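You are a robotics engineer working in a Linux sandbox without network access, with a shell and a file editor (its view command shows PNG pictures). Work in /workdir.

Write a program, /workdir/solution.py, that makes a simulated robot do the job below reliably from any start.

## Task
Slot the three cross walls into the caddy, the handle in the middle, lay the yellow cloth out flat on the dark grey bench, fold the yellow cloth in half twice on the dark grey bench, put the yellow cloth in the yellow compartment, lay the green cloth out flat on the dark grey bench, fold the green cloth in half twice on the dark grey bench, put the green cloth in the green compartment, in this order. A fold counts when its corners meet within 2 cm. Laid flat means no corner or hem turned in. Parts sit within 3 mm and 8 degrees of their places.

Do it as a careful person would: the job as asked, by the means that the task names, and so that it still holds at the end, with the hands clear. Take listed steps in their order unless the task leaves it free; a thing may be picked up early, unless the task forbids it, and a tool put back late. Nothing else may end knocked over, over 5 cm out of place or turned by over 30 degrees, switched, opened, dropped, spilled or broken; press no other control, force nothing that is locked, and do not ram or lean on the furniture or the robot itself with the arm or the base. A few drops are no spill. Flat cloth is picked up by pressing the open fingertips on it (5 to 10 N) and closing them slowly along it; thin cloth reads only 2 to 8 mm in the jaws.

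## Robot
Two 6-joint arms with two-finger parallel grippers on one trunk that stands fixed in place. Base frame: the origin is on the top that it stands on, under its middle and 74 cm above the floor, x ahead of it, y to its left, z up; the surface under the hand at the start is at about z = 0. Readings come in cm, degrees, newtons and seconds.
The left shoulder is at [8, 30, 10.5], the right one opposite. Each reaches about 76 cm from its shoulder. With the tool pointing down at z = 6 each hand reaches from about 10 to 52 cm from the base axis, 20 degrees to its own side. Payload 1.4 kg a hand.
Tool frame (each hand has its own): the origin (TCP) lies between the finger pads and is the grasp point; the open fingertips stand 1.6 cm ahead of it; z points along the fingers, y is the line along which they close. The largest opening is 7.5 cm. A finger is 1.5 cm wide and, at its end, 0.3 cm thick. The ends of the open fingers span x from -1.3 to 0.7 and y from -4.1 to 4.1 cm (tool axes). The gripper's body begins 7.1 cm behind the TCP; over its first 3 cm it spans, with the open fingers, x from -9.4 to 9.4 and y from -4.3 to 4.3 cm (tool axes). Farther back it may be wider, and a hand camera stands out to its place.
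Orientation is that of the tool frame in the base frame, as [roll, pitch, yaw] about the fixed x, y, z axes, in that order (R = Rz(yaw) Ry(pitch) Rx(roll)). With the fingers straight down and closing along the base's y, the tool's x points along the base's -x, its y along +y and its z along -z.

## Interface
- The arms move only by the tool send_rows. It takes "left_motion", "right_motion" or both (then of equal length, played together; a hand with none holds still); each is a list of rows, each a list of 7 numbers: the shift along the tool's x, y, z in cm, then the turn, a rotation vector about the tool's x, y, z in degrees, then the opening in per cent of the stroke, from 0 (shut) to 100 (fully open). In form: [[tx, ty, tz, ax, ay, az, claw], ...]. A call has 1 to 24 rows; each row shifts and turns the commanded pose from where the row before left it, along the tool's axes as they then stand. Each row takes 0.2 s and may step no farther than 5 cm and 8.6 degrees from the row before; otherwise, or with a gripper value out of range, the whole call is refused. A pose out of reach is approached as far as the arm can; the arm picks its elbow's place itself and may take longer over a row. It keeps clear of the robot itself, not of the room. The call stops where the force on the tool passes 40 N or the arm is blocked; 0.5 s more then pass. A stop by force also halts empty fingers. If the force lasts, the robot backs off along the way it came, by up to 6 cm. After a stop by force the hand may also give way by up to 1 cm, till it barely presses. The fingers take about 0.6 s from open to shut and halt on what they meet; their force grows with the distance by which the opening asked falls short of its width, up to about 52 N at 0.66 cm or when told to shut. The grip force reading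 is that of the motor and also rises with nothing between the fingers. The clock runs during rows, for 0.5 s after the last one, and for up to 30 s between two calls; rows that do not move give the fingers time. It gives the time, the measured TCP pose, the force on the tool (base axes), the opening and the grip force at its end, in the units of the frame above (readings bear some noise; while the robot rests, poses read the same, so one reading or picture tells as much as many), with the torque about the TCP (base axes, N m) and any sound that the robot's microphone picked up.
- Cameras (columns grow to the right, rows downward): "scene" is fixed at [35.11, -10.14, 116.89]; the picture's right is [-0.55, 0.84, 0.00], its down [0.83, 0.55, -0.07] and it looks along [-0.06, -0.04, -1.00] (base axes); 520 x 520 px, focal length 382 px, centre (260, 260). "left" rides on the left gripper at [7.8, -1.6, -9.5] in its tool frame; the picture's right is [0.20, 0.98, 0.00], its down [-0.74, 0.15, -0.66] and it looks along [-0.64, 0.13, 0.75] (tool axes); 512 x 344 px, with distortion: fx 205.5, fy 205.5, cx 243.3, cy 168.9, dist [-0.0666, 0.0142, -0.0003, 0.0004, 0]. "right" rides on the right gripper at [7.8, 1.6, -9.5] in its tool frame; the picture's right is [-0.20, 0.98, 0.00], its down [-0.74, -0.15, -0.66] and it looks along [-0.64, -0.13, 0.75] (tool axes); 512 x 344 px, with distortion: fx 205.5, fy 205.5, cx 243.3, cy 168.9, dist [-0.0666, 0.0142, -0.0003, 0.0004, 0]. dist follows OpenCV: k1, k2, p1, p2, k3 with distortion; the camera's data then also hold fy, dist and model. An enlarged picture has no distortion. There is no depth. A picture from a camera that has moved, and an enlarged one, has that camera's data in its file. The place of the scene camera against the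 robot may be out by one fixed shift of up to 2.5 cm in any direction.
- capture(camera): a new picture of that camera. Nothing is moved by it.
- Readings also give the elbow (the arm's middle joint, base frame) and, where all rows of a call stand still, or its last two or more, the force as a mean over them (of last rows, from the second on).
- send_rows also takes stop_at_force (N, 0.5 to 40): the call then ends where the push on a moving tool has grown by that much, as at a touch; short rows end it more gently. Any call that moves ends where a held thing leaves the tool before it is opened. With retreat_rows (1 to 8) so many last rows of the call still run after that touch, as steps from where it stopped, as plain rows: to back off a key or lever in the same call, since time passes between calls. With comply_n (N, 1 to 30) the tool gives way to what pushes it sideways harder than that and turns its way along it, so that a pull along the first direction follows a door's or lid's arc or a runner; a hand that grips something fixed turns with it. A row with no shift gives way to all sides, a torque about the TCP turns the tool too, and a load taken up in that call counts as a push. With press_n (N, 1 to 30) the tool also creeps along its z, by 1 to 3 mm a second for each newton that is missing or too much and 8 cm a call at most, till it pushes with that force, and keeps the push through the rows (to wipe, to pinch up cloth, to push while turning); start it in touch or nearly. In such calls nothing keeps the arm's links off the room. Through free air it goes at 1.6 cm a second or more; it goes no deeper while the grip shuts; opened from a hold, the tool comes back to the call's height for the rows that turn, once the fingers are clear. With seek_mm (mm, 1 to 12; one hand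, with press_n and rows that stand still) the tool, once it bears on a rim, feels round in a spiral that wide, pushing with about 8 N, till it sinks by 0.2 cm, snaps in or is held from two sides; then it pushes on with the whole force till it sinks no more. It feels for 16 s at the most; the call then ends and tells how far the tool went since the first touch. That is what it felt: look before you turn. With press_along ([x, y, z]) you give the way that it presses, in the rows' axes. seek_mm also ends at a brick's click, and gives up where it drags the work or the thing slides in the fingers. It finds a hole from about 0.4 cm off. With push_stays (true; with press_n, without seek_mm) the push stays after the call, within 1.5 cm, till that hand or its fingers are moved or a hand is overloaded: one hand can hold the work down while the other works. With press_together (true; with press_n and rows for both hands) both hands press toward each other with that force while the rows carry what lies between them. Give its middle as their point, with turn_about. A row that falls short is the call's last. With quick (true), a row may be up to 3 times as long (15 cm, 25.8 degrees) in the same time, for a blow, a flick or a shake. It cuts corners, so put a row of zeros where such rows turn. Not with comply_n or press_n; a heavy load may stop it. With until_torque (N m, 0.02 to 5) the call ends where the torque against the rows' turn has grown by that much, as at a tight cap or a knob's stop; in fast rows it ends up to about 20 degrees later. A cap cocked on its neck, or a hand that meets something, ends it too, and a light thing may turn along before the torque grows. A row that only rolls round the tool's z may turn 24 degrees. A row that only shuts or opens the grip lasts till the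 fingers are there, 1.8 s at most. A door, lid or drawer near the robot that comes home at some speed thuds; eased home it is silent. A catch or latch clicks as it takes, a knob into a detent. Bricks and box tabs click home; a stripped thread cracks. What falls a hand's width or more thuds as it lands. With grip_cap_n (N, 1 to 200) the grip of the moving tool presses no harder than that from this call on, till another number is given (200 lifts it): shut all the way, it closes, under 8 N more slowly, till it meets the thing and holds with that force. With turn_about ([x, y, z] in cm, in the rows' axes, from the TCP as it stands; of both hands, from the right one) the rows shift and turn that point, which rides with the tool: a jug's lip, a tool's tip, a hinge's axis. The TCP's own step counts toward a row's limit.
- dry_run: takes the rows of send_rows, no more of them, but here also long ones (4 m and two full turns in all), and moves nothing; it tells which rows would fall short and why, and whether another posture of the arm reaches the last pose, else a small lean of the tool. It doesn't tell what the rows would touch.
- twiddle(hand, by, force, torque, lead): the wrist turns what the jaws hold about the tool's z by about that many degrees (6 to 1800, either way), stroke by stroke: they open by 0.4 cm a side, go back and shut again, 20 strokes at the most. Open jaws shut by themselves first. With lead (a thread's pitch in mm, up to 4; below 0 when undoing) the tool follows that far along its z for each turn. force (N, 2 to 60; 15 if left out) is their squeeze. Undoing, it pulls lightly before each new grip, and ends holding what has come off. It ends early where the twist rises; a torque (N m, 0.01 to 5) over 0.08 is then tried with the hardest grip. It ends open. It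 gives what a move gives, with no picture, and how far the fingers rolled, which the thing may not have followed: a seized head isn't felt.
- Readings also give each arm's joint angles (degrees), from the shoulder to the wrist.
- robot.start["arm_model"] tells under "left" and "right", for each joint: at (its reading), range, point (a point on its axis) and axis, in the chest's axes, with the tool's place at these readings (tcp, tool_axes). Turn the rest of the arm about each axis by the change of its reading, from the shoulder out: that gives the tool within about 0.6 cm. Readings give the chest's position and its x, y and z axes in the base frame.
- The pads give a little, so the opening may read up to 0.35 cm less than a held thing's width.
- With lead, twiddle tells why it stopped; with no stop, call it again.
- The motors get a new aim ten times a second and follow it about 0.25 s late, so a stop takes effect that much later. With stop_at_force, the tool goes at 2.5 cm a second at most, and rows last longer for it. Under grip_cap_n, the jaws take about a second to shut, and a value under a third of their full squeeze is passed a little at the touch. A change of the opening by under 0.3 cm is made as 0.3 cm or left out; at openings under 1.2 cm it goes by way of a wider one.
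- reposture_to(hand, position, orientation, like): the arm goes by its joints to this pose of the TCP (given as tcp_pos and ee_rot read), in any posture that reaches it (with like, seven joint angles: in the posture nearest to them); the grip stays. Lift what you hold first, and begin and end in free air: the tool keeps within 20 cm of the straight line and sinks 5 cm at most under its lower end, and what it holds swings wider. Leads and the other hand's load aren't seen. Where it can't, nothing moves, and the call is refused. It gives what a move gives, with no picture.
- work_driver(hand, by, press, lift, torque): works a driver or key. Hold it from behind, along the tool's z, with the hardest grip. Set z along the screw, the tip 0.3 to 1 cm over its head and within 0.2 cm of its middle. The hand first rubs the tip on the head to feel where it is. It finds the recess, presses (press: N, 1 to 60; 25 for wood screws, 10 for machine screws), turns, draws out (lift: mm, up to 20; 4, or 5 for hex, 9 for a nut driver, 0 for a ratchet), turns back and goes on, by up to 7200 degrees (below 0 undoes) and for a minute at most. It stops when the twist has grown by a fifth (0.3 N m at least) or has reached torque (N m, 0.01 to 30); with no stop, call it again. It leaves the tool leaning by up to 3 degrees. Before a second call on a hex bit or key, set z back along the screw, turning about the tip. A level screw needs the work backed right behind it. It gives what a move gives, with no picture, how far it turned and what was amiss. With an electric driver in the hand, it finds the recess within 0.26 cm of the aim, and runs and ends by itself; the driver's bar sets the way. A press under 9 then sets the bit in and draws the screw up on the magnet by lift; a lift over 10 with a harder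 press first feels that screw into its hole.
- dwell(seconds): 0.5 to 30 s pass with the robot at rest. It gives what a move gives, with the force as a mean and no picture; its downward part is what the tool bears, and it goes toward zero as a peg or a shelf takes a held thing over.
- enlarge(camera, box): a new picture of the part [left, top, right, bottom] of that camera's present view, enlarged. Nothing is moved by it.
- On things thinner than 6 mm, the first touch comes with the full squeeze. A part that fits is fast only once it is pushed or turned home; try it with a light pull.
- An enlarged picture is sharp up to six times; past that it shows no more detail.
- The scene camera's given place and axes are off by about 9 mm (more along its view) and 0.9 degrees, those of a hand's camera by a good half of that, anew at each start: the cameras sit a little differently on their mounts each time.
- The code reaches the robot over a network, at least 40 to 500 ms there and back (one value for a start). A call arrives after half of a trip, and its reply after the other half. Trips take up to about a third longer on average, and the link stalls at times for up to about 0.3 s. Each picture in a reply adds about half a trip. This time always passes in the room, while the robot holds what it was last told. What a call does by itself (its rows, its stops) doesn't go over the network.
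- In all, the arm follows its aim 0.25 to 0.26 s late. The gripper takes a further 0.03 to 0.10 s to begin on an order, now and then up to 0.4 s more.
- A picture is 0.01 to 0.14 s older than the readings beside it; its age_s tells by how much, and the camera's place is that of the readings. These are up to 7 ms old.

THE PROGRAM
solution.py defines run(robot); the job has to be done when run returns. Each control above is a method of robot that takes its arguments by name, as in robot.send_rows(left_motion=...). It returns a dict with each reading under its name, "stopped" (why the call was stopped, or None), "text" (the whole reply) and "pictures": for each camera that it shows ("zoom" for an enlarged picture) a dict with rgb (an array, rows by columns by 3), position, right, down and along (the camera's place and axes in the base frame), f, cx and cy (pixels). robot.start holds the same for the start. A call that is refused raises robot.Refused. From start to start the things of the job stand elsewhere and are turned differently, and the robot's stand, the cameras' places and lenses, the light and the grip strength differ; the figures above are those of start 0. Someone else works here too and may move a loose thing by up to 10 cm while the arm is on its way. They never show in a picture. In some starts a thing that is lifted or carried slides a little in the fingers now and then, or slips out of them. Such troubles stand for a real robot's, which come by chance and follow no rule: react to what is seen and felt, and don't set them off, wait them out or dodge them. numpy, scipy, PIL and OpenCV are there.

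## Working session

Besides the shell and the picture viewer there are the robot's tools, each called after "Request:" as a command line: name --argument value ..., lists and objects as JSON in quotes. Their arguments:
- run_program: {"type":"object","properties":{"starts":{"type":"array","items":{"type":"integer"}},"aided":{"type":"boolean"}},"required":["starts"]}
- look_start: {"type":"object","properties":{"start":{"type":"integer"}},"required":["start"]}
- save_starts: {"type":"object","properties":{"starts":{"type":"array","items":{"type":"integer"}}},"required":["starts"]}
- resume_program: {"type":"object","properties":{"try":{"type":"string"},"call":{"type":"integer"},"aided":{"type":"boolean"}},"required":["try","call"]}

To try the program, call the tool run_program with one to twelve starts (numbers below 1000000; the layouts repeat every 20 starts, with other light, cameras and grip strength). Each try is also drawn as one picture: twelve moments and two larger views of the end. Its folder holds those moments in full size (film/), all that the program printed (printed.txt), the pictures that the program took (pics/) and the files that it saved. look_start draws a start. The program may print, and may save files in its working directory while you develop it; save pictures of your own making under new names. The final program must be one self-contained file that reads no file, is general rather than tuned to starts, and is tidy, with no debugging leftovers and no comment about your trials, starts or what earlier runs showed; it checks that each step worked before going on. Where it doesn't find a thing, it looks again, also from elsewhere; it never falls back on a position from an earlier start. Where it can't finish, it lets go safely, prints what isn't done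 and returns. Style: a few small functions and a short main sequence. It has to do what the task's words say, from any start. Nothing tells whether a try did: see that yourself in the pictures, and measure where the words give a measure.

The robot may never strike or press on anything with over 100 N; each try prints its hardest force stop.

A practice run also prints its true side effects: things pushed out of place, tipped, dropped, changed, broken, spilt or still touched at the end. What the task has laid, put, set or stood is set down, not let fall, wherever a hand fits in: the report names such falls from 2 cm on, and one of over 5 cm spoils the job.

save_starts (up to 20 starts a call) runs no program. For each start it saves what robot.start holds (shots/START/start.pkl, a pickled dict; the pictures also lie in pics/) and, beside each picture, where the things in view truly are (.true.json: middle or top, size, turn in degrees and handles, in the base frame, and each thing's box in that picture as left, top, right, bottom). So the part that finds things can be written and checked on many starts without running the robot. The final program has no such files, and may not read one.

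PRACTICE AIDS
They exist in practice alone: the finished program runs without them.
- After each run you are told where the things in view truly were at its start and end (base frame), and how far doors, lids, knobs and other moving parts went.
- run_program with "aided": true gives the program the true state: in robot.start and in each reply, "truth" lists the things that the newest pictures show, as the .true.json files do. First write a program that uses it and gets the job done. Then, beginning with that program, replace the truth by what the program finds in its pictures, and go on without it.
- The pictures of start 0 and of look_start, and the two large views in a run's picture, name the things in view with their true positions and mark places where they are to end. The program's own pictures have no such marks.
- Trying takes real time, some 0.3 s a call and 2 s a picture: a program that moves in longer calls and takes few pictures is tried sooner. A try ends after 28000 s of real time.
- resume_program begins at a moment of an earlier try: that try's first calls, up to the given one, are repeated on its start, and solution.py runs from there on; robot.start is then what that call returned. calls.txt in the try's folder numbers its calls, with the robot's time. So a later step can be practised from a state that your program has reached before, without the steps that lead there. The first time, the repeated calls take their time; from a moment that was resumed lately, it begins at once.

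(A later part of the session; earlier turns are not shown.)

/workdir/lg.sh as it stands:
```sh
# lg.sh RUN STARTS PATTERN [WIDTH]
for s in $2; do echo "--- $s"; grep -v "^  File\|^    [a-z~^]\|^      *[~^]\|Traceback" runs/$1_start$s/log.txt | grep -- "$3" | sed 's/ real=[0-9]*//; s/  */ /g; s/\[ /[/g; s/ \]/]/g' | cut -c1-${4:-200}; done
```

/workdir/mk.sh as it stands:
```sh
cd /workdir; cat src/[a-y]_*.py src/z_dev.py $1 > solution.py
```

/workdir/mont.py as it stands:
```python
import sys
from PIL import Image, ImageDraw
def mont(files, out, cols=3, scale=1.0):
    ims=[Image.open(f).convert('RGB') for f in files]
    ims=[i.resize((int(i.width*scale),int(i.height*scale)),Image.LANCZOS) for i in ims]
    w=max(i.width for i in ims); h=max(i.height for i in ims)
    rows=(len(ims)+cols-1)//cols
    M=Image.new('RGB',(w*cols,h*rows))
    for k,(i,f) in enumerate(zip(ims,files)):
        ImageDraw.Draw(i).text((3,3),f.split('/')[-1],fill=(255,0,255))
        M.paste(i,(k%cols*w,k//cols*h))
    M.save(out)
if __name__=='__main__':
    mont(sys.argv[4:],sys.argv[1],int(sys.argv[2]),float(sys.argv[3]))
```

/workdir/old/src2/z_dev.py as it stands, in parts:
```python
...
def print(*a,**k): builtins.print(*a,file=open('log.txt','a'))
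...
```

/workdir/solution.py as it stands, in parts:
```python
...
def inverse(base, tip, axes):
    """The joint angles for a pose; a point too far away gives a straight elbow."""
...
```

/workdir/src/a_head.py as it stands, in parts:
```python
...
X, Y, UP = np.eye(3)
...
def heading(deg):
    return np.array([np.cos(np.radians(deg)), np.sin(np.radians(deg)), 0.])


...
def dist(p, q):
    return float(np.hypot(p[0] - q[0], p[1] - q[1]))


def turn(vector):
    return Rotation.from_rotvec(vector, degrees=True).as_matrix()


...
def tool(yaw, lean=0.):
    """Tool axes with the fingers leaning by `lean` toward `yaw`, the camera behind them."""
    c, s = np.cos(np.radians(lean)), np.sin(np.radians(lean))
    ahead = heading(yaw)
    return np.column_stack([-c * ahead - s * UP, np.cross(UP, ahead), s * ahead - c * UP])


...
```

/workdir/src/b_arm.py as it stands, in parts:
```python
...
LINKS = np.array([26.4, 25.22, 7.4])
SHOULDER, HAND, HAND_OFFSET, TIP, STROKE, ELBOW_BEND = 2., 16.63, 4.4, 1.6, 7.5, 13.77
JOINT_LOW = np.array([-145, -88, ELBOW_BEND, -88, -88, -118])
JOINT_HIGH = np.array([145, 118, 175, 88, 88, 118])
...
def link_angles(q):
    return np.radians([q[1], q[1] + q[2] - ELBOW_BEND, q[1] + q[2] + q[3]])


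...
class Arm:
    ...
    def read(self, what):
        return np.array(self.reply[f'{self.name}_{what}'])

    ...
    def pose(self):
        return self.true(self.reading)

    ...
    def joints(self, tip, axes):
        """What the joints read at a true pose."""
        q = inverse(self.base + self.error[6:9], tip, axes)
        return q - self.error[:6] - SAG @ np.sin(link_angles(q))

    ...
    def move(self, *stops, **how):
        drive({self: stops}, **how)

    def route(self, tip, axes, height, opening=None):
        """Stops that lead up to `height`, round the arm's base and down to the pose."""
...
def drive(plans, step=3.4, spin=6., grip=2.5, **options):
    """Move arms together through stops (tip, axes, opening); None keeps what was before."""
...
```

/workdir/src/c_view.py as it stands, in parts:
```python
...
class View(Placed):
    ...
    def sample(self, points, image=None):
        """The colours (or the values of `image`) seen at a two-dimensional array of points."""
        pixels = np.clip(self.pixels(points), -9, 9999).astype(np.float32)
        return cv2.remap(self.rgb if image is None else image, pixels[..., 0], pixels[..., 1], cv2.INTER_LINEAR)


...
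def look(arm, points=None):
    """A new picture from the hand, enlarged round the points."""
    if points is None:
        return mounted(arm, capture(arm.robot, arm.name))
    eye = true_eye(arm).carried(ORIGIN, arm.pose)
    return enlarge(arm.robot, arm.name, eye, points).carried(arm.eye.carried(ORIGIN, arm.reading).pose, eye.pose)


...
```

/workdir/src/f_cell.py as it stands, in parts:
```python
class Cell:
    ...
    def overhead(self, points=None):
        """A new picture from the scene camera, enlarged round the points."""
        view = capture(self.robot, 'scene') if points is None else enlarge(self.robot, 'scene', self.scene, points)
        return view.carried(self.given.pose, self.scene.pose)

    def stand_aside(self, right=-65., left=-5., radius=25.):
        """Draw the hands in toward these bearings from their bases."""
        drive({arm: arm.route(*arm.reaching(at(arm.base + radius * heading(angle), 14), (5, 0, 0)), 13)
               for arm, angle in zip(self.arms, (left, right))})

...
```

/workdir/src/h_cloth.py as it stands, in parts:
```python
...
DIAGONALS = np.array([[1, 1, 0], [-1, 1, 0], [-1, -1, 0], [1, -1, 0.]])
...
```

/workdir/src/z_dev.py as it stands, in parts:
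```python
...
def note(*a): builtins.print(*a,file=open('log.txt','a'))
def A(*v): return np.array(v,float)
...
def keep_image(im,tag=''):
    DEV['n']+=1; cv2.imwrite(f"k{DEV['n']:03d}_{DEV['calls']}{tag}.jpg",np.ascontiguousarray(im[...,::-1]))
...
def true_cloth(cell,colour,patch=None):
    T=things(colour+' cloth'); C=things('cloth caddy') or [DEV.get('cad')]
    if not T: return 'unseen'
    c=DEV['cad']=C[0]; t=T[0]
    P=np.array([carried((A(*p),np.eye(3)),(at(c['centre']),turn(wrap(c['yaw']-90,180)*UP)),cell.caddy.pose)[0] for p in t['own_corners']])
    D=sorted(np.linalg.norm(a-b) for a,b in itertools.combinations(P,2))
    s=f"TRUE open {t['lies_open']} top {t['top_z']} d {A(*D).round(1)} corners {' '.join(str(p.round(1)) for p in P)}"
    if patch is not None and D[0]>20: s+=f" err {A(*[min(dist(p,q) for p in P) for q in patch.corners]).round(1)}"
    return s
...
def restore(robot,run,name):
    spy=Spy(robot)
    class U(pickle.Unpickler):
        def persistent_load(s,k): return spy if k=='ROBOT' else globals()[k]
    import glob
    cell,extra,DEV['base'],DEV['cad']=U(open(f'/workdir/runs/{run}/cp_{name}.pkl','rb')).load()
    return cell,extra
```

Request:
resume_program --try "025_start12" --call 173 --aided true

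```text
start 12: the program ran to its end; ended at 453 s after 60 calls; force stops 0; side effects: none; picture: runs/026_start12/film.png
truly, at the start (base frame, cm): end wall middle [31.0, -28.2, 2.3], turned -157.0 degrees; handle wall middle [29.8, -25.2, 3.6], turned -157.0 degrees; end wall middle [28.6, -22.3, 2.3], turned -157.0 degrees; yellow cloth middle [34.8, -60.8, 0.1], its own corners [[50.5, -73.8, 0.1], [48.0, -45.9, 0.1], [19.7, -48.5, 0.1], [22.5, -75.9, 0.3]], 100% lying open; dark grey bench top [13.5, -29.0, 0.0], turned 90.0 degrees; yellow compartment top [35.4, 5.5, 0.5], turned 90.0 degrees; green cloth middle [12.9, -63.9, 1.2], its own corners [[7.0, -74.7, 0.2], [21.0, -71.8, 0.1], [21.6, -55.2, 0.1], [2.6, -53.2, 0.1]], 43% lying open; green compartment top [16.6, 5.5, 0.5], turned 90.0 degrees; wall rest middle [29.8, -25.2, 0.8], turned 113.0 degrees; cloth caddy middle [26.0, 5.5, 2.0], turned 90.0 degrees
truly, at the end (base frame, cm): end wall middle [44.8, 5.8, 2.3], turned -90.0 degrees; handle wall middle [25.9, 5.7, 3.6], turned -90.0 degrees; end wall middle [7.2, 5.7, 2.3], turned -90.0 degrees; yellow cloth middle [32.3, -24.1, 0.4], its own corners [[38.3, -34.7, 0.1], [39.9, -12.0, 0.3], [40.3, -12.5, 0.1], [35.5, -39.3, 0.1]], 48% lying open; dark grey bench top [13.5, -29.0, 0.0], turned 90.0 degrees; yellow compartment top [35.4, 5.7, 0.5], turned 90.0 degrees; green cloth middle [13.0, -63.8, 1.2], its own corners [[7.0, -74.7, 0.2], [21.1, -72.0, 0.1], [21.4, -54.3, 0.1], [2.5, -53.1, 0.1]], 45% lying open; green compartment top [16.6, 5.6, 0.5], turned 90.0 degrees; wall rest middle [11.2, -12.0, 0.8], turned 104.0 degrees; cloth caddy middle [26.0, 5.6, 2.0], turned 90.0 degrees
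```

```bash
cd /workdir && bash lg.sh 026 "12" "" 200 | sed 's/tip=//; s/TRUE open//'; python3 mont.py v/m.png 4 .75 runs/026_start12/k*.jpg
```

```text
--- 12
 level 0.13 r t=344.3 c=5 [35.42 -23.8 0.1] d=[-0.33 -0.06 0.99] dR=[-0.2 0.6 0.1] F=[0.5 1. 9.3] w=5.53
 level -0.13 r t=345.4 c=6 [35.4 -23.65 0.11] d=[-0.35 0.09 1.] dR=[0.6 0.4 0.2] F=[-1.8 -1.4 7.5] w=5.53
 level -0.05 r t=346.4 c=7 [35.45 -23.81 0.12] d=[-0.31 -0.07 1.01] dR=[0.1 0.5 0.] F=[0.4 0.8 7.1] w=5.53
 pinched 0 1.8 1.0 r t=352.3 c=10 [35.45 -23.84 0.13] d=[-0.31 -0.1 1.02] dR=[0. 0.4 0.] F=[2.3 -0.3 6.5] w=0.2
 up r t=354.4 c=13 [35.95 -23.66 4.07] d=[0.2 0.07 0.07] dR=[0.1 -0.1 0.] F=[0.7 1.1 -1.6] w=0.18
 0.45 top 5.8 d [0.3 1.5 20.8 20.9 21.4 21.5] corners [39.6 -34.3 0.3] [40.2 -13.5 0.4] [40.1 -13.4 0.1] [38.3 -34.9 0.1]
 0.49 top 2.7 d [0.2 1.3 23.8 23.9 24.1 24.2] corners [38.8 -36. 0.2] [39.6 -12. 0.2] [39.5 -12.1 0.1] [37.5 -36.2 0.1]
 level 0.11 r t=372.8 c=21 [36.18 -15.84 0.1] d=[-0.33 -0.07 1.75] dR=[-0.2 0.7 -0.2] F=[1.8 1.8 14.] w=5.49
 level -0.06 r t=373.9 c=22 [36.12 -15.68 0.12] d=[-0.39 0.09 1.77] dR=[0.9 0.5 0.2] F=[-1.6 -1.5 11.4] w=5.49
 pinched 8 1.8 1.8 r t=382.9 c=25 [36.27 -15.68 0.12] d=[-0.23 0.09 1.77] dR=[0.5 0.3 -0.1] F=[-1.3 -1.5 10.6] w=0.44
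 up r t=385.1 c=28 [36.66 -15.78 4.19] d=[0.15 -0.01 0.19] dR=[-0.1 -0.2 0.] F=[-0.1 0.2 -1.9] w=0.43
 0.43 top 6.1 d [0.1 1.4 22. 22. 22.3 22.3] corners [38.3 -36. 0.2] [39.5 -14.3 4.1] [39.6 -14.3 4.] [36.9 -36.2 0.1]
 0.48 top 3.1 d [0.7 1.3 21.9 22.3 22.5 22.9] corners [38.1 -36.3 0.3] [40.7 -13.9 0.4] [41. -14.5 0.1] [36.8 -36.5 0.1]
 level 0.12 r t=399.0 c=36 [34.82 -31.74 0.15] d=[-0.48 -0.01 0.61] dR=[0. 0.6 -0.1] F=[0. -0.2 6.1] w=5.47
 level -0.08 r t=400.1 c=37 [34.83 -31.74 0.15] d=[-0.48 -0.01 0.61] dR=[0.4 0.6 -0.1] F=[-3.4 -0.1 4.3] w=5.49
 pinched -8 1.5 0.6 r t=405.6 c=40 [34.87 -31.64 0.15] d=[-0.44 0.08 0.61] dR=[0.2 0.6 -0.2] F=[-1.6 0.6 3.7] w=1.16
 up r t=407.6 c=43 [35.54 -31.61 4.22] d=[0.23 0.12 0.22] dR=[-0.2 -0.4 0.3] F=[0.1 0.9 -1.5] w=1.14
 0.46 top 5.9 d [0.7 4.3 19.5 20. 23. 23.4] corners [39. -32.5 2.5] [40.4 -12.7 0.4] [40.8 -13.2 0.1] [38.3 -36.1 0.1]
 0.49 top 3.3 d [0.6 4.8 20.3 20.7 25. 25.4] corners [39.4 -34.9 0.6] [40.9 -14.3 0.3] [41.3 -14.7 0.1] [38.9 -39.7 0.1]
 level -0.06 r t=426.3 c=51 [26.24 -23.04 0.12] d=[-0.36 -0.18 0.98] dR=[-0.3 0.7 -0.3] F=[1.5 1. 11.] w=5.5
 pinched 0 -11 1.0 r t=435.3 c=54 [26.22 -23.16 0.12] d=[-0.38 -0.29 0.98] dR=[-0.6 0.7 -0.1] F=[0.7 -0.5 11.6] w=0.4
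 up r t=437.5 c=57 [26.85 -23.07 4.15] d=[0.26 -0.2 0.15] dR=[-0.4 -0.4 -0.2] F=[0.1 0.4 -1.8] w=0.16
 0.44 top 6.1 d [0.7 5.9 21.5 21.9 26.7 27.1] corners [38.1 -34.6 0.1] [37.8 -12.7 0.3] [38.3 -13.1 0.1] [35.1 -39.6 0.1]
 0.48 top 2.6 d [0.7 5.4 22.3 22.8 27.2 27.7] corners [38.2 -34.6 0.1] [39.7 -11.8 0.3] [40.1 -12.3 0.1] [35.5 -39.2 0.1]
```

View /workdir/v/m.png

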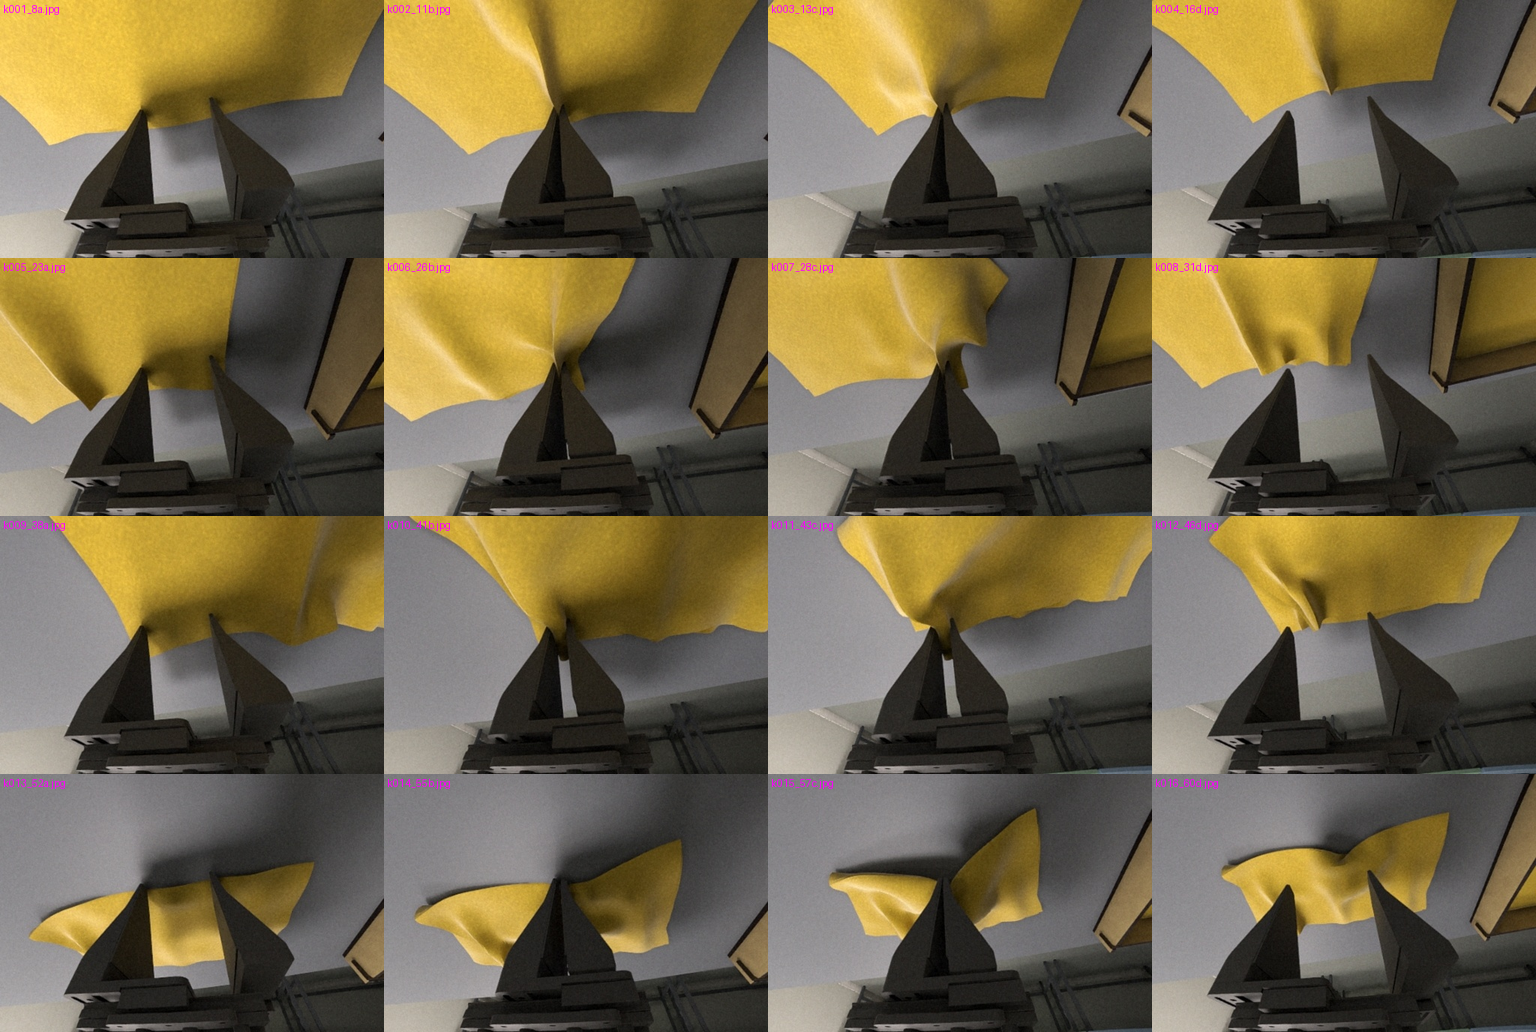

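```bash
cd /workdir && cat > e14.py <<'E'
def run(robot):
    cell,extra=restore(robot,'025_start12','once'); L,R=cell.left,cell.right
    try:
        L.move(*L.route(A(32,0,12),tool(0,0),14,5.5))
        R.move(*R.route(A(32,-28,22),tool(90,55),14,0)); keep_image(look(R).rgb,'a')
        cell.stand_aside()
        for name,psi,ry,rl,ll in (('same',-60,0,-25,25),('same',-60,0,-15,20),('same',-60,0,-5,15),('face',-70,180,25,25),('face',-70,180,15,20),('same',-30,0,-20,20)):
            c=A(34,-19,5); d=heading(psi)
            note(name,psi,rl,ll,L.joints(c-5*d,tool(psi,ll)),R.joints(c+5*d,tool(psi+ry,rl)))
            try:
                drive({L:L.route(c-11*d,tool(psi,ll),9,5.5),R:R.route(c+11*d,tool(psi+ry,rl),9,5.5)})
                for h in (7,5.5,4.5):
                    drive({L:[(c-h*d,)],R:[(c+h*d,)]},step=1); note('  ok',h,L.read('wrist_force'),R.read('wrist_force'))
            except Trouble as e: note('  T',e,dist(L.pose[0],R.pose[0]))
            keep_image(cell.overhead(c+12*UP+18*DIAGONALS).rgb,'s')
            drive({L:[(c-12*d,)],R:[(c+12*d,)]})
    except Exception: note(traceback.format_exc())
E
bash mk.sh e14.py
```

```text
(no output)
```

Request:
resume_program --try "025_start12" --call 173 --aided true

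```text
start 12: the program ran to its end; ended at 338 s after 1 calls; force stops 0; side effects: none; picture: runs/027_start12/film.png
truly, at the start (base frame, cm): end wall middle [31.0, -28.2, 2.3], turned -157.0 degrees; handle wall middle [29.8, -25.2, 3.6], turned -157.0 degrees; end wall middle [28.6, -22.3, 2.3], turned -157.0 degrees; yellow cloth middle [34.8, -60.8, 0.1], its own corners [[50.5, -73.8, 0.1], [48.0, -45.9, 0.1], [19.7, -48.5, 0.1], [22.5, -75.9, 0.3]], 100% lying open; dark grey bench top [13.5, -29.0, 0.0], turned 90.0 degrees; yellow compartment top [35.4, 5.5, 0.5], turned 90.0 degrees; green cloth middle [12.9, -63.9, 1.2], its own corners [[7.0, -74.7, 0.2], [21.0, -71.8, 0.1], [21.6, -55.2, 0.1], [2.6, -53.2, 0.1]], 43% lying open; green compartment top [16.6, 5.5, 0.5], turned 90.0 degrees; wall rest middle [29.8, -25.2, 0.8], turned 113.0 degrees; cloth caddy middle [26.0, 5.5, 2.0], turned 90.0 degrees
truly, at the end (base frame, cm): end wall middle [44.8, 5.8, 2.3], turned -90.0 degrees; handle wall middle [25.9, 5.7, 3.6], turned -90.0 degrees; end wall middle [7.2, 5.7, 2.3], turned -90.0 degrees; yellow cloth middle [30.4, -23.4, 0.2], its own corners [[35.8, -38.4, 0.2], [38.4, -10.3, 0.2], [38.2, -10.5, 0.1], [35.0, -38.2, 0.1]], 53% lying open; dark grey bench top [13.5, -29.0, 0.0], turned 90.0 degrees; yellow compartment top [35.4, 5.7, 0.5], turned 90.0 degrees; green cloth middle [13.0, -63.8, 1.2], its own corners [[7.0, -74.7, 0.2], [21.1, -72.0, 0.1], [21.4, -54.3, 0.1], [2.5, -53.1, 0.1]], 45% lying open; green compartment top [16.6, 5.6, 0.5], turned 90.0 degrees; cloth caddy middle [26.0, 5.6, 2.0], turned 90.0 degrees; wall rest middle [11.2, -12.0, 0.8], turned 104.0 degrees
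```

```bash
cd /workdir && bash lg.sh 027 "12" "" 260 ; python3 mont.py v/m.png 4 .75 runs/027_start12/k*.jpg
```

```text
--- 12
 R.move(*R.route(A(32,-28,22),tool(90,55),14,0)); keep_image(look(R).rgb,'a')
<run_path>.Trouble: the right hand cannot reach [32. -28. 22.]
Traceback (most recent call last):
  File "/workdir/mont.py", line 14, in <module>
    mont(sys.argv[4:],sys.argv[1],int(sys.argv[2]),float(sys.argv[3]))
    ~~~~^^^^^^^^^^^^^^^^^^^^^^^^^^^^^^^^^^^^^^^^^^^^^^^^^^^^^^^^^^^^^^
  File "/workdir/mont.py", line 4, in mont
    ims=[Image.open(f).convert('RGB') for f in files]
         ~~~~~~~~~~^^^
FileNotFoundError: [Errno 2] No such file or directory: 'runs/027_start12/k*.jpg'
```

View /workdir/v/m.png

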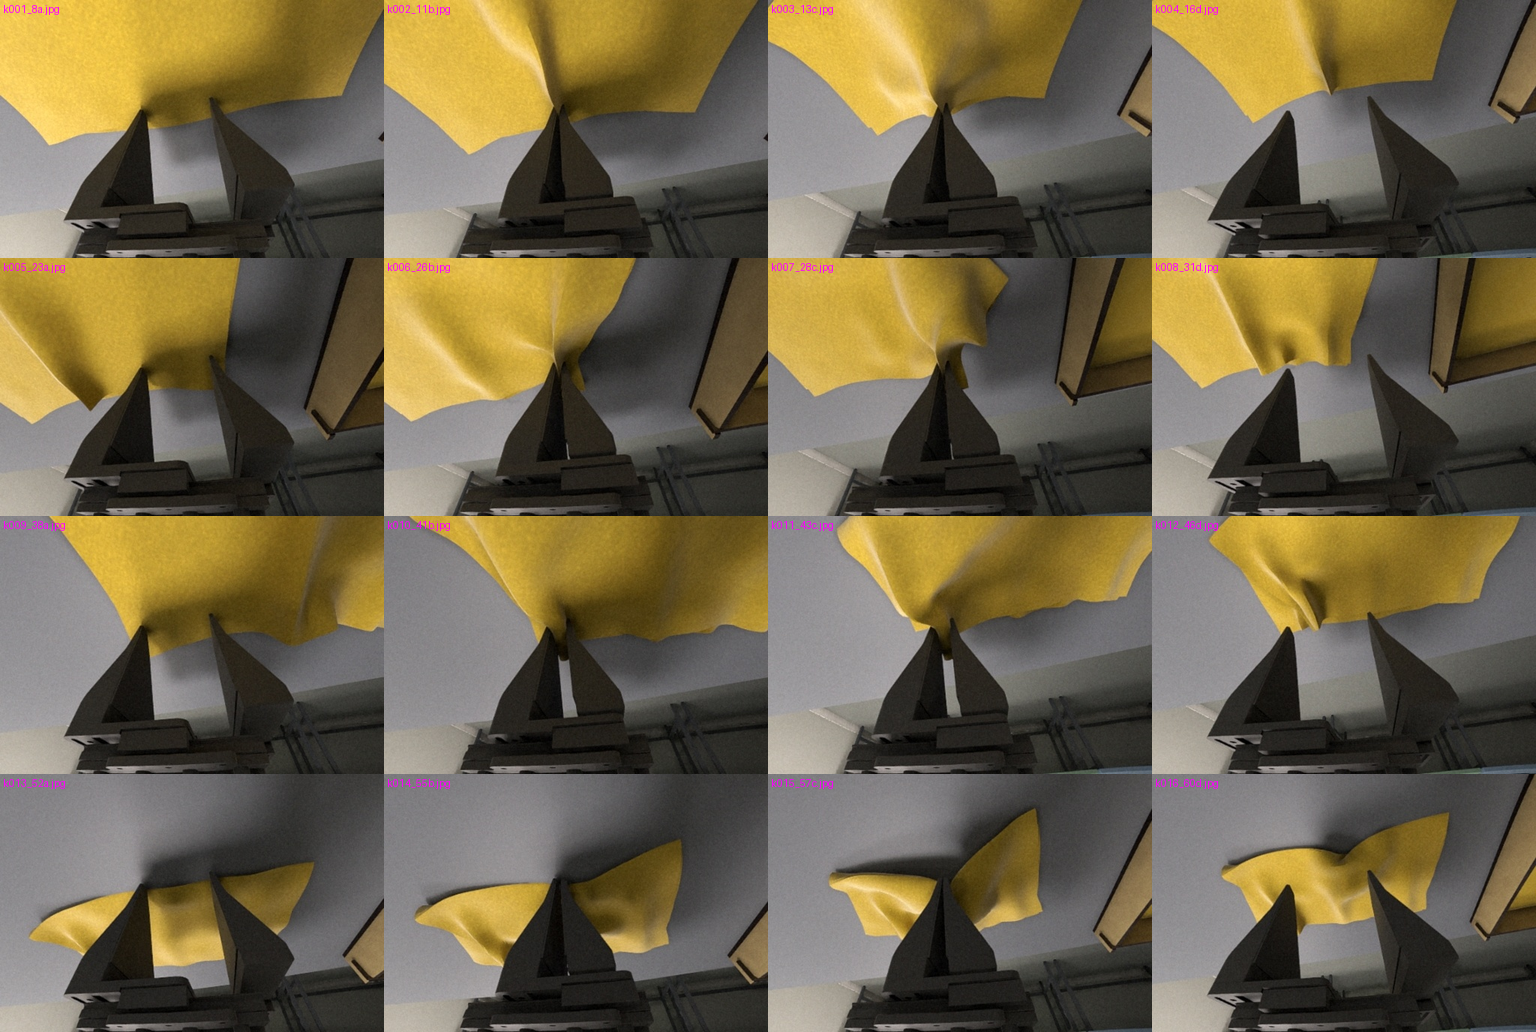

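```bash
cd /workdir && sed -i 's/R.route(A(32,-28,22),tool(90,55),14,0)/R.route(A(30,-27,20),tool(60,65),14,7)/' e14.py && bash mk.sh e14.py && python3 - <<'E'
exec(open('solution.py').read())
for a in ((90,55),(60,65),(70,65),(60,75)): print(inverse(A(6,-30,10.5),A(30,-27,20),tool(*a)))
E
```

```text
[ -21.41    4.93   90.12  112.48   49.7  -124.35]
[-30.19 -16.87 113.06  84.22  65.   -90.45]
[ -29.58   -6.15  105.57  100.23   63.34 -111.78]
[ -35.54  -11.65  116.39   95.09   74.03 -110.56]
```

Request:
resume_program --try "025_start12" --call 173 --aided true

```text
start 12: the program ran to its end; ended at 417 s after 46 calls; force stops 0; side effects: none; picture: runs/028_start12/film.png
truly, at the start (base frame, cm): end wall middle [31.0, -28.2, 2.3], turned -157.0 degrees; handle wall middle [29.8, -25.2, 3.6], turned -157.0 degrees; end wall middle [28.6, -22.3, 2.3], turned -157.0 degrees; yellow cloth middle [34.8, -60.8, 0.1], its own corners [[50.5, -73.8, 0.1], [48.0, -45.9, 0.1], [19.7, -48.5, 0.1], [22.5, -75.9, 0.3]], 100% lying open; dark grey bench top [13.5, -29.0, 0.0], turned 90.0 degrees; yellow compartment top [35.4, 5.5, 0.5], turned 90.0 degrees; green cloth middle [12.9, -63.9, 1.2], its own corners [[7.0, -74.7, 0.2], [21.0, -71.8, 0.1], [21.6, -55.2, 0.1], [2.6, -53.2, 0.1]], 43% lying open; green compartment top [16.6, 5.5, 0.5], turned 90.0 degrees; wall rest middle [29.8, -25.2, 0.8], turned 113.0 degrees; cloth caddy middle [26.0, 5.5, 2.0], turned 90.0 degrees
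truly, at the end (base frame, cm): end wall middle [44.8, 5.8, 2.3], turned -90.0 degrees; handle wall middle [25.9, 5.7, 3.6], turned -90.0 degrees; end wall middle [7.2, 5.7, 2.3], turned -90.0 degrees; yellow cloth middle [30.4, -23.4, 0.2], its own corners [[35.8, -38.4, 0.2], [38.4, -10.3, 0.2], [38.2, -10.5, 0.1], [35.0, -38.2, 0.1]], 53% lying open; dark grey bench top [13.5, -29.0, 0.0], turned 90.0 degrees; yellow compartment top [35.4, 5.7, 0.5], turned 90.0 degrees; green cloth middle [13.0, -63.8, 1.2], its own corners [[7.0, -74.7, 0.2], [21.1, -72.0, 0.1], [21.4, -54.3, 0.1], [2.5, -53.1, 0.1]], 45% lying open; wall rest middle [11.2, -12.0, 0.8], turned 104.0 degrees; cloth caddy middle [26.0, 5.6, 2.0], turned 90.0 degrees
```

```bash
cd /workdir && bash lg.sh 028 "12" "" 260 ; python3 mont.py v/m.png 4 .75 runs/028_start12/k*.jpg
```

```text
--- 12
same -60 -25 25 [-61.15 40.06 64.41 46.94 -0.94 -2.19] [-5.26 29.17 90.28 76.63 20.03 51.65]
 ok 7 [-2.7 4.8 -0.9] [4.5 -1. 0.5]
 ok 5.5 [-3.1 4.7 -1.1] [4.1 -0.8 -0.3]
 ok 4.5 [-3. 4.9 -2.2] [4.5 -2.3 -0.4]
same -60 -15 20 [-61.12 46.99 51.32 58.11 -1.03 -2.19] [-1.7 22.92 94.84 71.25 12.56 57.02]
 ok 7 [-3.1 4.9 -2.2] [4.2 -1.1 -0.8]
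 ok 5.5 [-4.2 7.5 -1.5] [4.8 -2. 0.6]
 ok 4.5 [-5.5 11.8 -1.6] [7.4 -8.7 0.4]
same -60 -5 15 [-61.09 57.63 30.99 72.81 -1.13 -2.18] [2.57 17.53 99.04 66.71 4.28 62.09]
 ok 7 [-3.3 8.7 -1.1] [5.1 -3.7 0.3]
 ok 5.5 [-5.9 13.9 -0.7] [7.9 -10.8 -0.1]
 ok 4.5 [-10.4 24.1 -1.7] [11.7 -19.8 0.6]
face -70 25 25 [-59.32 40.55 63.54 47.7 -5.92 8.56] [5.13 13.39 103.08 71.36 23.95 -106.72]
 ok 7 [-2.2 4.1 -1.5] [3.5 -1.6 0.4]
 ok 5.5 [-2.8 5.8 -1.9] [4.2 -0.1 0.1]
 ok 4.5 [-3.9 11.3 -1.3] [5.3 -6.2 -0.3]
face -70 15 20 [-59.68 47.48 50.41 58.83 -4.93 8.58] [10.91 10.57 105.58 67.27 14.65 -99.79]
 ok 7 [-3.2 5.6 -2.3] [3.8 -0.1 0.7]
 ok 5.5 [-5. 11.2 -0.8] [5.9 -6.9 -1.6]
 STOP 35 stopped in row 1 (left hand): the arm was blocked (hand on the other arm); the commanded pose is now the measured one
 T stopped in row 1 (left hand): the arm was blocked (hand on the other arm); the commanded pose is now the measured one 14.408026800503645
same -30 -20 20 [-65.16 53.42 39.32 67.09 9.95 -34.63] [4.56 40.73 69.51 87.44 11.03 32.53]
 ok 7 [-3.5 5.7 -2.3] [4.7 -0.3 -0.2]
 ok 5.5 [-6.1 8.5 -1.4] [6.5 -2.5 0.6]
 ok 4.5 [-8.4 10.1 -0.8] [10.9 -5.5 0.5]
```

View /workdir/v/m.png

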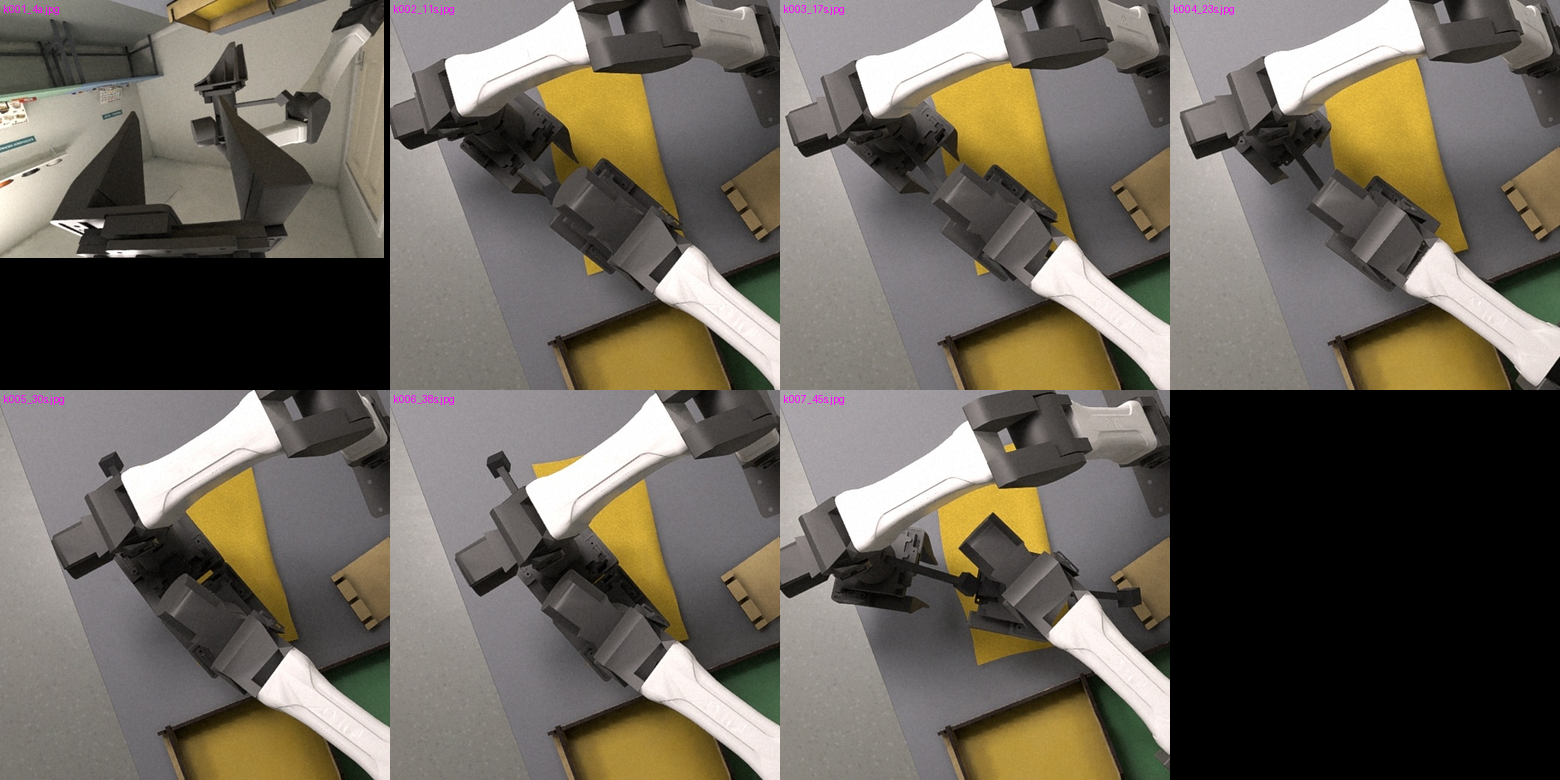

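```bash
cd /workdir && cat > e14.py <<'E'
def run(robot):
    cell,extra=restore(robot,'025_start12','once'); L,R=cell.left,cell.right
    try:
        for yaw in (0,-90):
            L.move(*L.route(A(34,14,10),tool(yaw,0),14,2.5))
            R.move(*R.route(A(33,-24,22),tool(60,65),14,7.5))
            p,M=L.pose; mid=p-14*M[:,2]
            v=look(R,np.array([mid+s*17*UP+t*12*X for s in (-1,1) for t in (-1,1)]))
            u,w=np.meshgrid(np.arange(-15,15,.05),np.arange(-30,2,.05))
            im=v.sample(p+u[...,None]*M[:,0 if yaw==0 else 1]+w[...,None]*M[:,2]); im=(255*(im/255.)**.55).astype(np.uint8)
            im[::100]=(255,0,0); im[:,::100]=(255,0,0); keep_image(im,'g'); note(v.origin,p)
    except Exception: note(traceback.format_exc())
E
bash mk.sh e14.py
```

```text
(no output)
```

Request:
resume_program --try "025_start12" --call 173 --aided true

```text
start 12: the program ran to its end; ended at 353 s after 7 calls; force stops 0; side effects: none; picture: runs/029_start12/film.png
truly, at the start (base frame, cm): end wall middle [31.0, -28.2, 2.3], turned -157.0 degrees; handle wall middle [29.8, -25.2, 3.6], turned -157.0 degrees; end wall middle [28.6, -22.3, 2.3], turned -157.0 degrees; yellow cloth middle [34.8, -60.8, 0.1], its own corners [[50.5, -73.8, 0.1], [48.0, -45.9, 0.1], [19.7, -48.5, 0.1], [22.5, -75.9, 0.3]], 100% lying open; dark grey bench top [13.5, -29.0, 0.0], turned 90.0 degrees; yellow compartment top [35.4, 5.5, 0.5], turned 90.0 degrees; green cloth middle [12.9, -63.9, 1.2], its own corners [[7.0, -74.7, 0.2], [21.0, -71.8, 0.1], [21.6, -55.2, 0.1], [2.6, -53.2, 0.1]], 43% lying open; green compartment top [16.6, 5.5, 0.5], turned 90.0 degrees; wall rest middle [29.8, -25.2, 0.8], turned 113.0 degrees; cloth caddy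 middle [26.0, 5.5, 2.0], turned 90.0 degrees
truly, at the end (base frame, cm): end wall middle [44.8, 5.8, 2.3], turned -90.0 degrees; handle wall middle [25.9, 5.7, 3.6], turned -90.0 degrees; end wall middle [7.2, 5.7, 2.3], turned -90.0 degrees; yellow cloth middle [30.4, -23.4, 0.2], its own corners [[35.8, -38.4, 0.2], [38.4, -10.3, 0.2], [38.2, -10.5, 0.1], [35.0, -38.2, 0.1]], 53% lying open; dark grey bench top [13.5, -29.0, 0.0], turned 90.0 degrees; yellow compartment top [35.4, 5.7, 0.5], turned 90.0 degrees; green cloth middle [13.0, -63.8, 1.2], its own corners [[7.0, -74.7, 0.2], [21.1, -72.0, 0.1], [21.4, -54.3, 0.1], [2.5, -53.1, 0.1]], 45% lying open; green compartment top [16.6, 5.6, 0.5], turned 90.0 degrees; cloth caddy middle [26.0, 5.6, 2.0], turned 90.0 degrees; wall rest middle [11.2, -12.0, 0.8], turned 104.0 degrees
```

```bash
cd /workdir && bash lg.sh 029 "12" "" 260 ; python3 mont.py v/m.png 2 1 runs/029_start12/k*.jpg
```

```text
--- 12
[24.72 -34.01 20.16] [33.39 14.09 10.02]
[24.78 -34. 20.24] [33.58 14.39 9.78]
```

View /workdir/v/m.png

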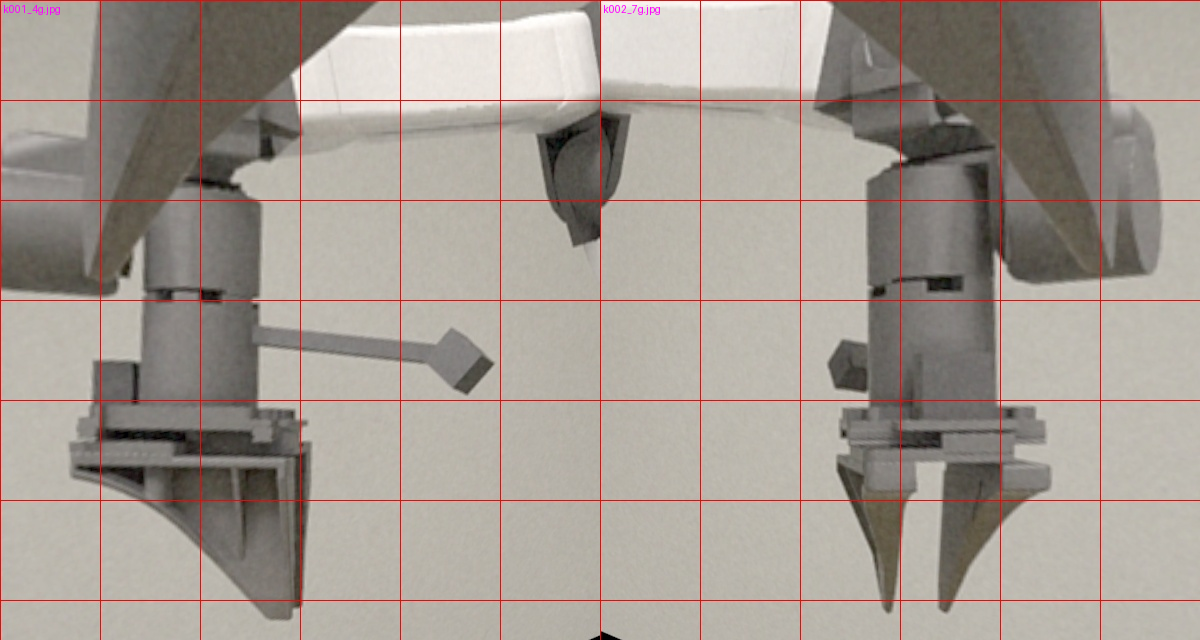

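```bash
cd /workdir && cat > geo.py <<'E'
exec(open('/workdir/src/a_head.py').read()+open('/workdir/src/b_arm.py').read())
np.set_printoptions(precision=1,suppress=True,linewidth=200)
def A(*v): return np.array(v,float)
BL,BR=A(6,30,10.5),A(6,-30,10.5)
def marg(b,p,R):
    q=inverse(b,p,R); return min((q-JOINT_LOW).min(),(JOINT_HIGH-q).min(),q[2]-ELBOW_BEND-10),q
def spheres(b,p,R,side,w=5.5):
    q=inverse(b,p,R); an=link_angles(q); o=heading(q[0]); S=[]
    pts=[b+SHOULDER*o]
    for l,a in zip(LINKS,an): pts.append(pts[-1]+l*(np.sin(a)*o+np.cos(a)*UP))
    for t in np.linspace(0,1,10): S.append((*(pts[0]+t*(pts[1]-pts[0])),4.5))
    for t in np.linspace(0,1,10): S.append((*(pts[1]+t*(pts[2]-pts[1])),4.))
    out=np.sin(an[2]-np.pi/2)*o+np.cos(an[2]-np.pi/2)*UP
    for t in (0,4,7.5): S.append((*(pts[3]+t*out),3.6))
    for z in (-10,-13,-16,-19): S.append((*(p+R@A(-4.4,0,z)),3.1))
    S.append((*(p+R@A(8,-1.6*side,-12)),1.7)); S.append((*(p+R@A(3,-1*side,-12.7)),.6)); S.append((*(p+R@A(-8.2,0,-11)),1.4))
    for y in (-3.5,0,3.5):
        for x in (-8.2,-4.4,-.8): S.append((*(p+R@A(x,y,-8)),1.2))
    return np.array(S)
def clear(l,r):
    a,b=spheres(BL,*l,1),spheres(BR,*r,-1)
    d=np.linalg.norm(a[:,None,:3]-b[None,:,:3],axis=2)-a[:,None,3]-b[None,:,3]
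    i,j=np.unravel_index(d.argmin(),d.shape); return d.min(),i,j
def pair(c,psi,half,ll,rl,face=False,tilt=0,way=None):
    d=heading(psi); T=np.eye(3) if not tilt else turn(tilt*np.cross(UP,heading(way)))
    return (c-half*d,T@tool(psi,ll)),(c+half*d,T@tool(psi+180*face,rl))
def show(tag,l,r):
    ml,ql=marg(BL,*l); mr,qr=marg(BR,*r); c=clear(l,r)
    print(f'{tag:34s} L {ml:5.1f} {ql} R {mr:5.1f} {qr} clear {c[0]:.1f} {c[1]},{c[2]}')
if __name__=='__main__':
    for psi,ry,rl,ll,h in ((-60,0,-25,25,4.5),(-60,0,-15,20,5.65),(-60,0,-5,15,7.5),(-70,1,25,25,5.35),(-70,1,15,20,7.4),(-30,0,-20,20,5.75)):
        show(f'meas {psi} {ry} {rl} {ll}',*pair(A(34,-19,5),psi,h,ll,rl,ry))
    for c in ((26,-21),(31,-22.7),(34,-22)):
        for psi in (0,-10,-20,-35,-50):
            for ll,rl in ((25,-20),(35,-12)): show(f'{c} {psi} {ll} {rl}',*pair(A(*c,0),psi,5.75,ll,rl))
E
python3 geo.py
```

```text
meas -60 0 -25 25                  L  36.4 [-60.3  42.6  60.8  51.6   0.1  -0.3] R  13.5 [-4.8 26.9 93.5 74.5 20.3 52.5] clear 1.3 29,27
meas -60 0 -15 20                  L  27.8 [-60.3  46.   53.8  60.2   0.1  -0.3] R  17.7 [-2.7 22.1 95.8 70.3 12.6 56.4] clear 0.1 29,27
meas -60 0 -5 15                   L  20.9 [-60.3  47.5  50.5  67.1   0.1  -0.3] R  21.4 [-1.1 18.6 97.4 66.6  4.3 58.8] clear 0.3 29,27
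meas -70 1 25 25                   L  37.2 [-58.4  40.8  63.9  50.8  -4.9  10.5] R  11.1 [   4.6   12.1  104.5   70.5   24.  -106.9] clear 0.2 36,30
meas -70 1 15 20                   L  30.8 [-58.3  41.2  62.   57.2  -4.   11. ] R  14.3 [   6.7   10.3  105.7   67.5   14.6 -103.7] clear 1.6 30,36
meas -30 0 -20 20                  L  19.1 [-64.8  51.9  42.8  68.6  11.3 -33.2] R   1.5 [ 4.  40.5 69.8 86.5 11.  32.4] clear 0.3 22,12
(26, -21) 0 25 -20                 L -10.0 [-78.3  72.8  13.8  88.   24.4 -77.2] R  15.6 [14.  33.4 93.7 72.4  4.7 13.2] clear -4.1 22,4
(26, -21) 0 35 -12                 L   9.8 [-81.7  64.   33.6  76.7  34.6 -80. ] R  23.9 [ 14.9  25.6 101.8  64.1   3.1  14.6] clear -5.2 22,3
(26, -21) -10 25 -20               L  20.5 [-77.8  56.4  46.   67.5  23.  -65.8] R  17.1 [ 9.8 31.6 96.5 70.9  6.7 18.7] clear -3.5 22,5
(26, -21) -10 35 -12               L  29.7 [-81.2  51.5  57.5  58.3  32.9 -67.4] R  25.0 [ 11.1  24.  104.2  63.    4.3  20.7] clear -4.1 22,4
(26, -21) -20 25 -20               L  30.8 [-76.9  49.5  59.   57.2  20.7 -54.3] R  19.2 [  5.7  29.2 100.2  68.8   8.5  24.3] clear -1.7 22,5
(26, -21) -20 35 -12               L  42.7 [-80.1  43.8  71.7  45.3  29.8 -54.9] R  26.4 [  7.4  21.9 107.2  61.6   5.5  26.8] clear -1.6 22,4
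(26, -21) -35 25 -20               L  41.9 [-75.   42.7  71.5  46.1  15.7 -37.2] R  22.9 [ -0.4  24.7 106.9  65.1  11.2  32.9] clear 2.0 22,5
(26, -21) -35 35 -12               L  57.2 [-77.5  35.9  86.   30.8  22.8 -36.9] R  29.0 [  1.9  17.9 112.8  59.    7.2  36.3] clear 1.9 33,27
(26, -21) -50 25 -20               L  48.8 [-72.4  38.6  78.8  39.2   9.3 -20.4] R  27.2 [ -6.3  19.1 114.9  60.8  13.7  41.9] clear 2.5 29,27
(26, -21) -50 35 -12               L  66.3 [-73.9  31.1  94.6  21.7  13.5 -20. ] R  31.9 [ -3.2  12.8 119.4  56.1   8.7  46.2] clear 1.9 33,27
(31, -22.7) 0 25 -20               L -10.0 [-73.6  73.7  13.8  85.   23.9 -72. ] R   8.5 [10.1 43.2 77.  79.5  3.4  9.5] clear -2.5 22,6
(31, -22.7) 0 35 -12               L -10.0 [-76.8  74.4  13.8  82.8  33.9 -74. ] R  18.4 [10.6 34.9 87.3 69.6  2.2 10.4] clear -2.5 22,4
(31, -22.7) -10 25 -20             L -10.0 [-72.9  73.1  13.8  81.1  22.1 -60.6] R  10.1 [ 6.3 41.6 79.8 77.9  5.5 15.3] clear -2.4 22,6
(31, -22.7) -10 35 -12             L  18.3 [-76.   59.8  42.1  62.2  31.6 -61.5] R  19.6 [ 7.2 33.6 89.4 68.4  3.5 16.9] clear -2.6 22,5
(31, -22.7) -20 25 -20             L  16.3 [-72.   59.8  40.1  64.1  19.4 -49.2] R  12.4 [ 2.5 39.3 83.6 75.6  7.5 21.3] clear -1.0 22,6
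(31, -22.7) -20 35 -12             L  36.5 [-74.8  50.4  60.2  47.4  27.9 -49.3] R  21.2 [ 3.9 31.7 92.5 66.8  4.8 23.4] clear -0.8 22,5
(31, -22.7) -35 25 -20             L  33.1 [-70.   51.   56.9  51.2  14.  -32.4] R  16.7 [-2.9 34.8 91.1 71.3 10.5 30.5] clear 2.5 29,27
(31, -22.7) -35 35 -12             L  52.0 [-72.1  42.2  75.7  32.9  20.2 -31.8] R  24.3 [-1.  27.8 98.4 63.7  6.7 33.4] clear 1.9 33,27
(31, -22.7) -50 25 -20             L  41.1 [-67.4  46.8  64.8  44.4   7.3 -15.9] R  21.9 [-8.1 29.2 99.9 66.1 13.2 40.1] clear 2.5 29,27
(31, -22.7) -50 35 -12             L  60.2 [-68.6  37.7  84.   24.7  10.5 -15.4] R  28.0 [ -5.6  22.9 105.7  60.    8.4  43.8] clear 1.9 33,27
(34, -22) 0 25 -20                 L -10.0 [-70.4  73.7  13.8  83.6  23.5 -68.5] R   2.4 [10.3 51.  63.1 85.6  3.5  9.7] clear -2.9 22,7
(34, -22) 0 35 -12                 L -10.0 [-73.5  74.4  13.8  80.6  33.4 -70.1] R  13.7 [10.8 41.9 75.7 74.3  2.2 10.6] clear -1.9 22,6
(34, -22) -10 25 -20               L -10.0 [-69.7  73.2  13.8  79.8  21.4 -57.1] R   4.4 [ 6.8 49.  66.6 83.6  5.7 15.8] clear -2.5 22,7
(34, -22) -10 35 -12               L  19.4 [-72.6  59.4  43.2  59.6  30.6 -57.7] R  15.1 [ 7.7 40.4 78.2 72.9  3.6 17.3] clear -1.8 22,6
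(34, -22) -20 25 -20               L  14.4 [-68.6  60.9  38.1  63.9  18.5 -45.8] R   7.3 [ 3.3 46.3 71.4 80.7  7.8 22. ] clear -0.8 22,7
(34, -22) -20 35 -12               L  36.6 [-71.3  50.4  60.3  45.6  26.6 -45.6] R  17.1 [ 4.6 38.2 81.8 70.9  5.  24.1] clear 0.2 22,6
(34, -22) -35 25 -20               L  31.0 [-66.5  52.2  54.8  51.3  12.8 -29.1] R  12.6 [-1.7 41.1 80.4 75.4 10.8 31.7] clear 2.5 29,27
(34, -22) -35 35 -12               L  51.1 [-68.5  42.7  74.9  32.1  18.4 -28.4] R  20.8 [ 0.1 34.  88.7 67.2  6.9 34.5] clear 1.9 33,27
(34, -22) -50 25 -20               L  38.3 [-63.9  48.3  62.1  45.2   5.8 -12.6] R  18.8 [-6.5 34.9 90.8 69.2 13.6 41.8] clear 2.5 29,27
(34, -22) -50 35 -12               L  58.4 [-64.8  38.8  82.2  24.9   8.4 -12.2] R  25.3 [-4.  28.7 97.  62.7  8.6 45.3] clear 1.9 33,27
```

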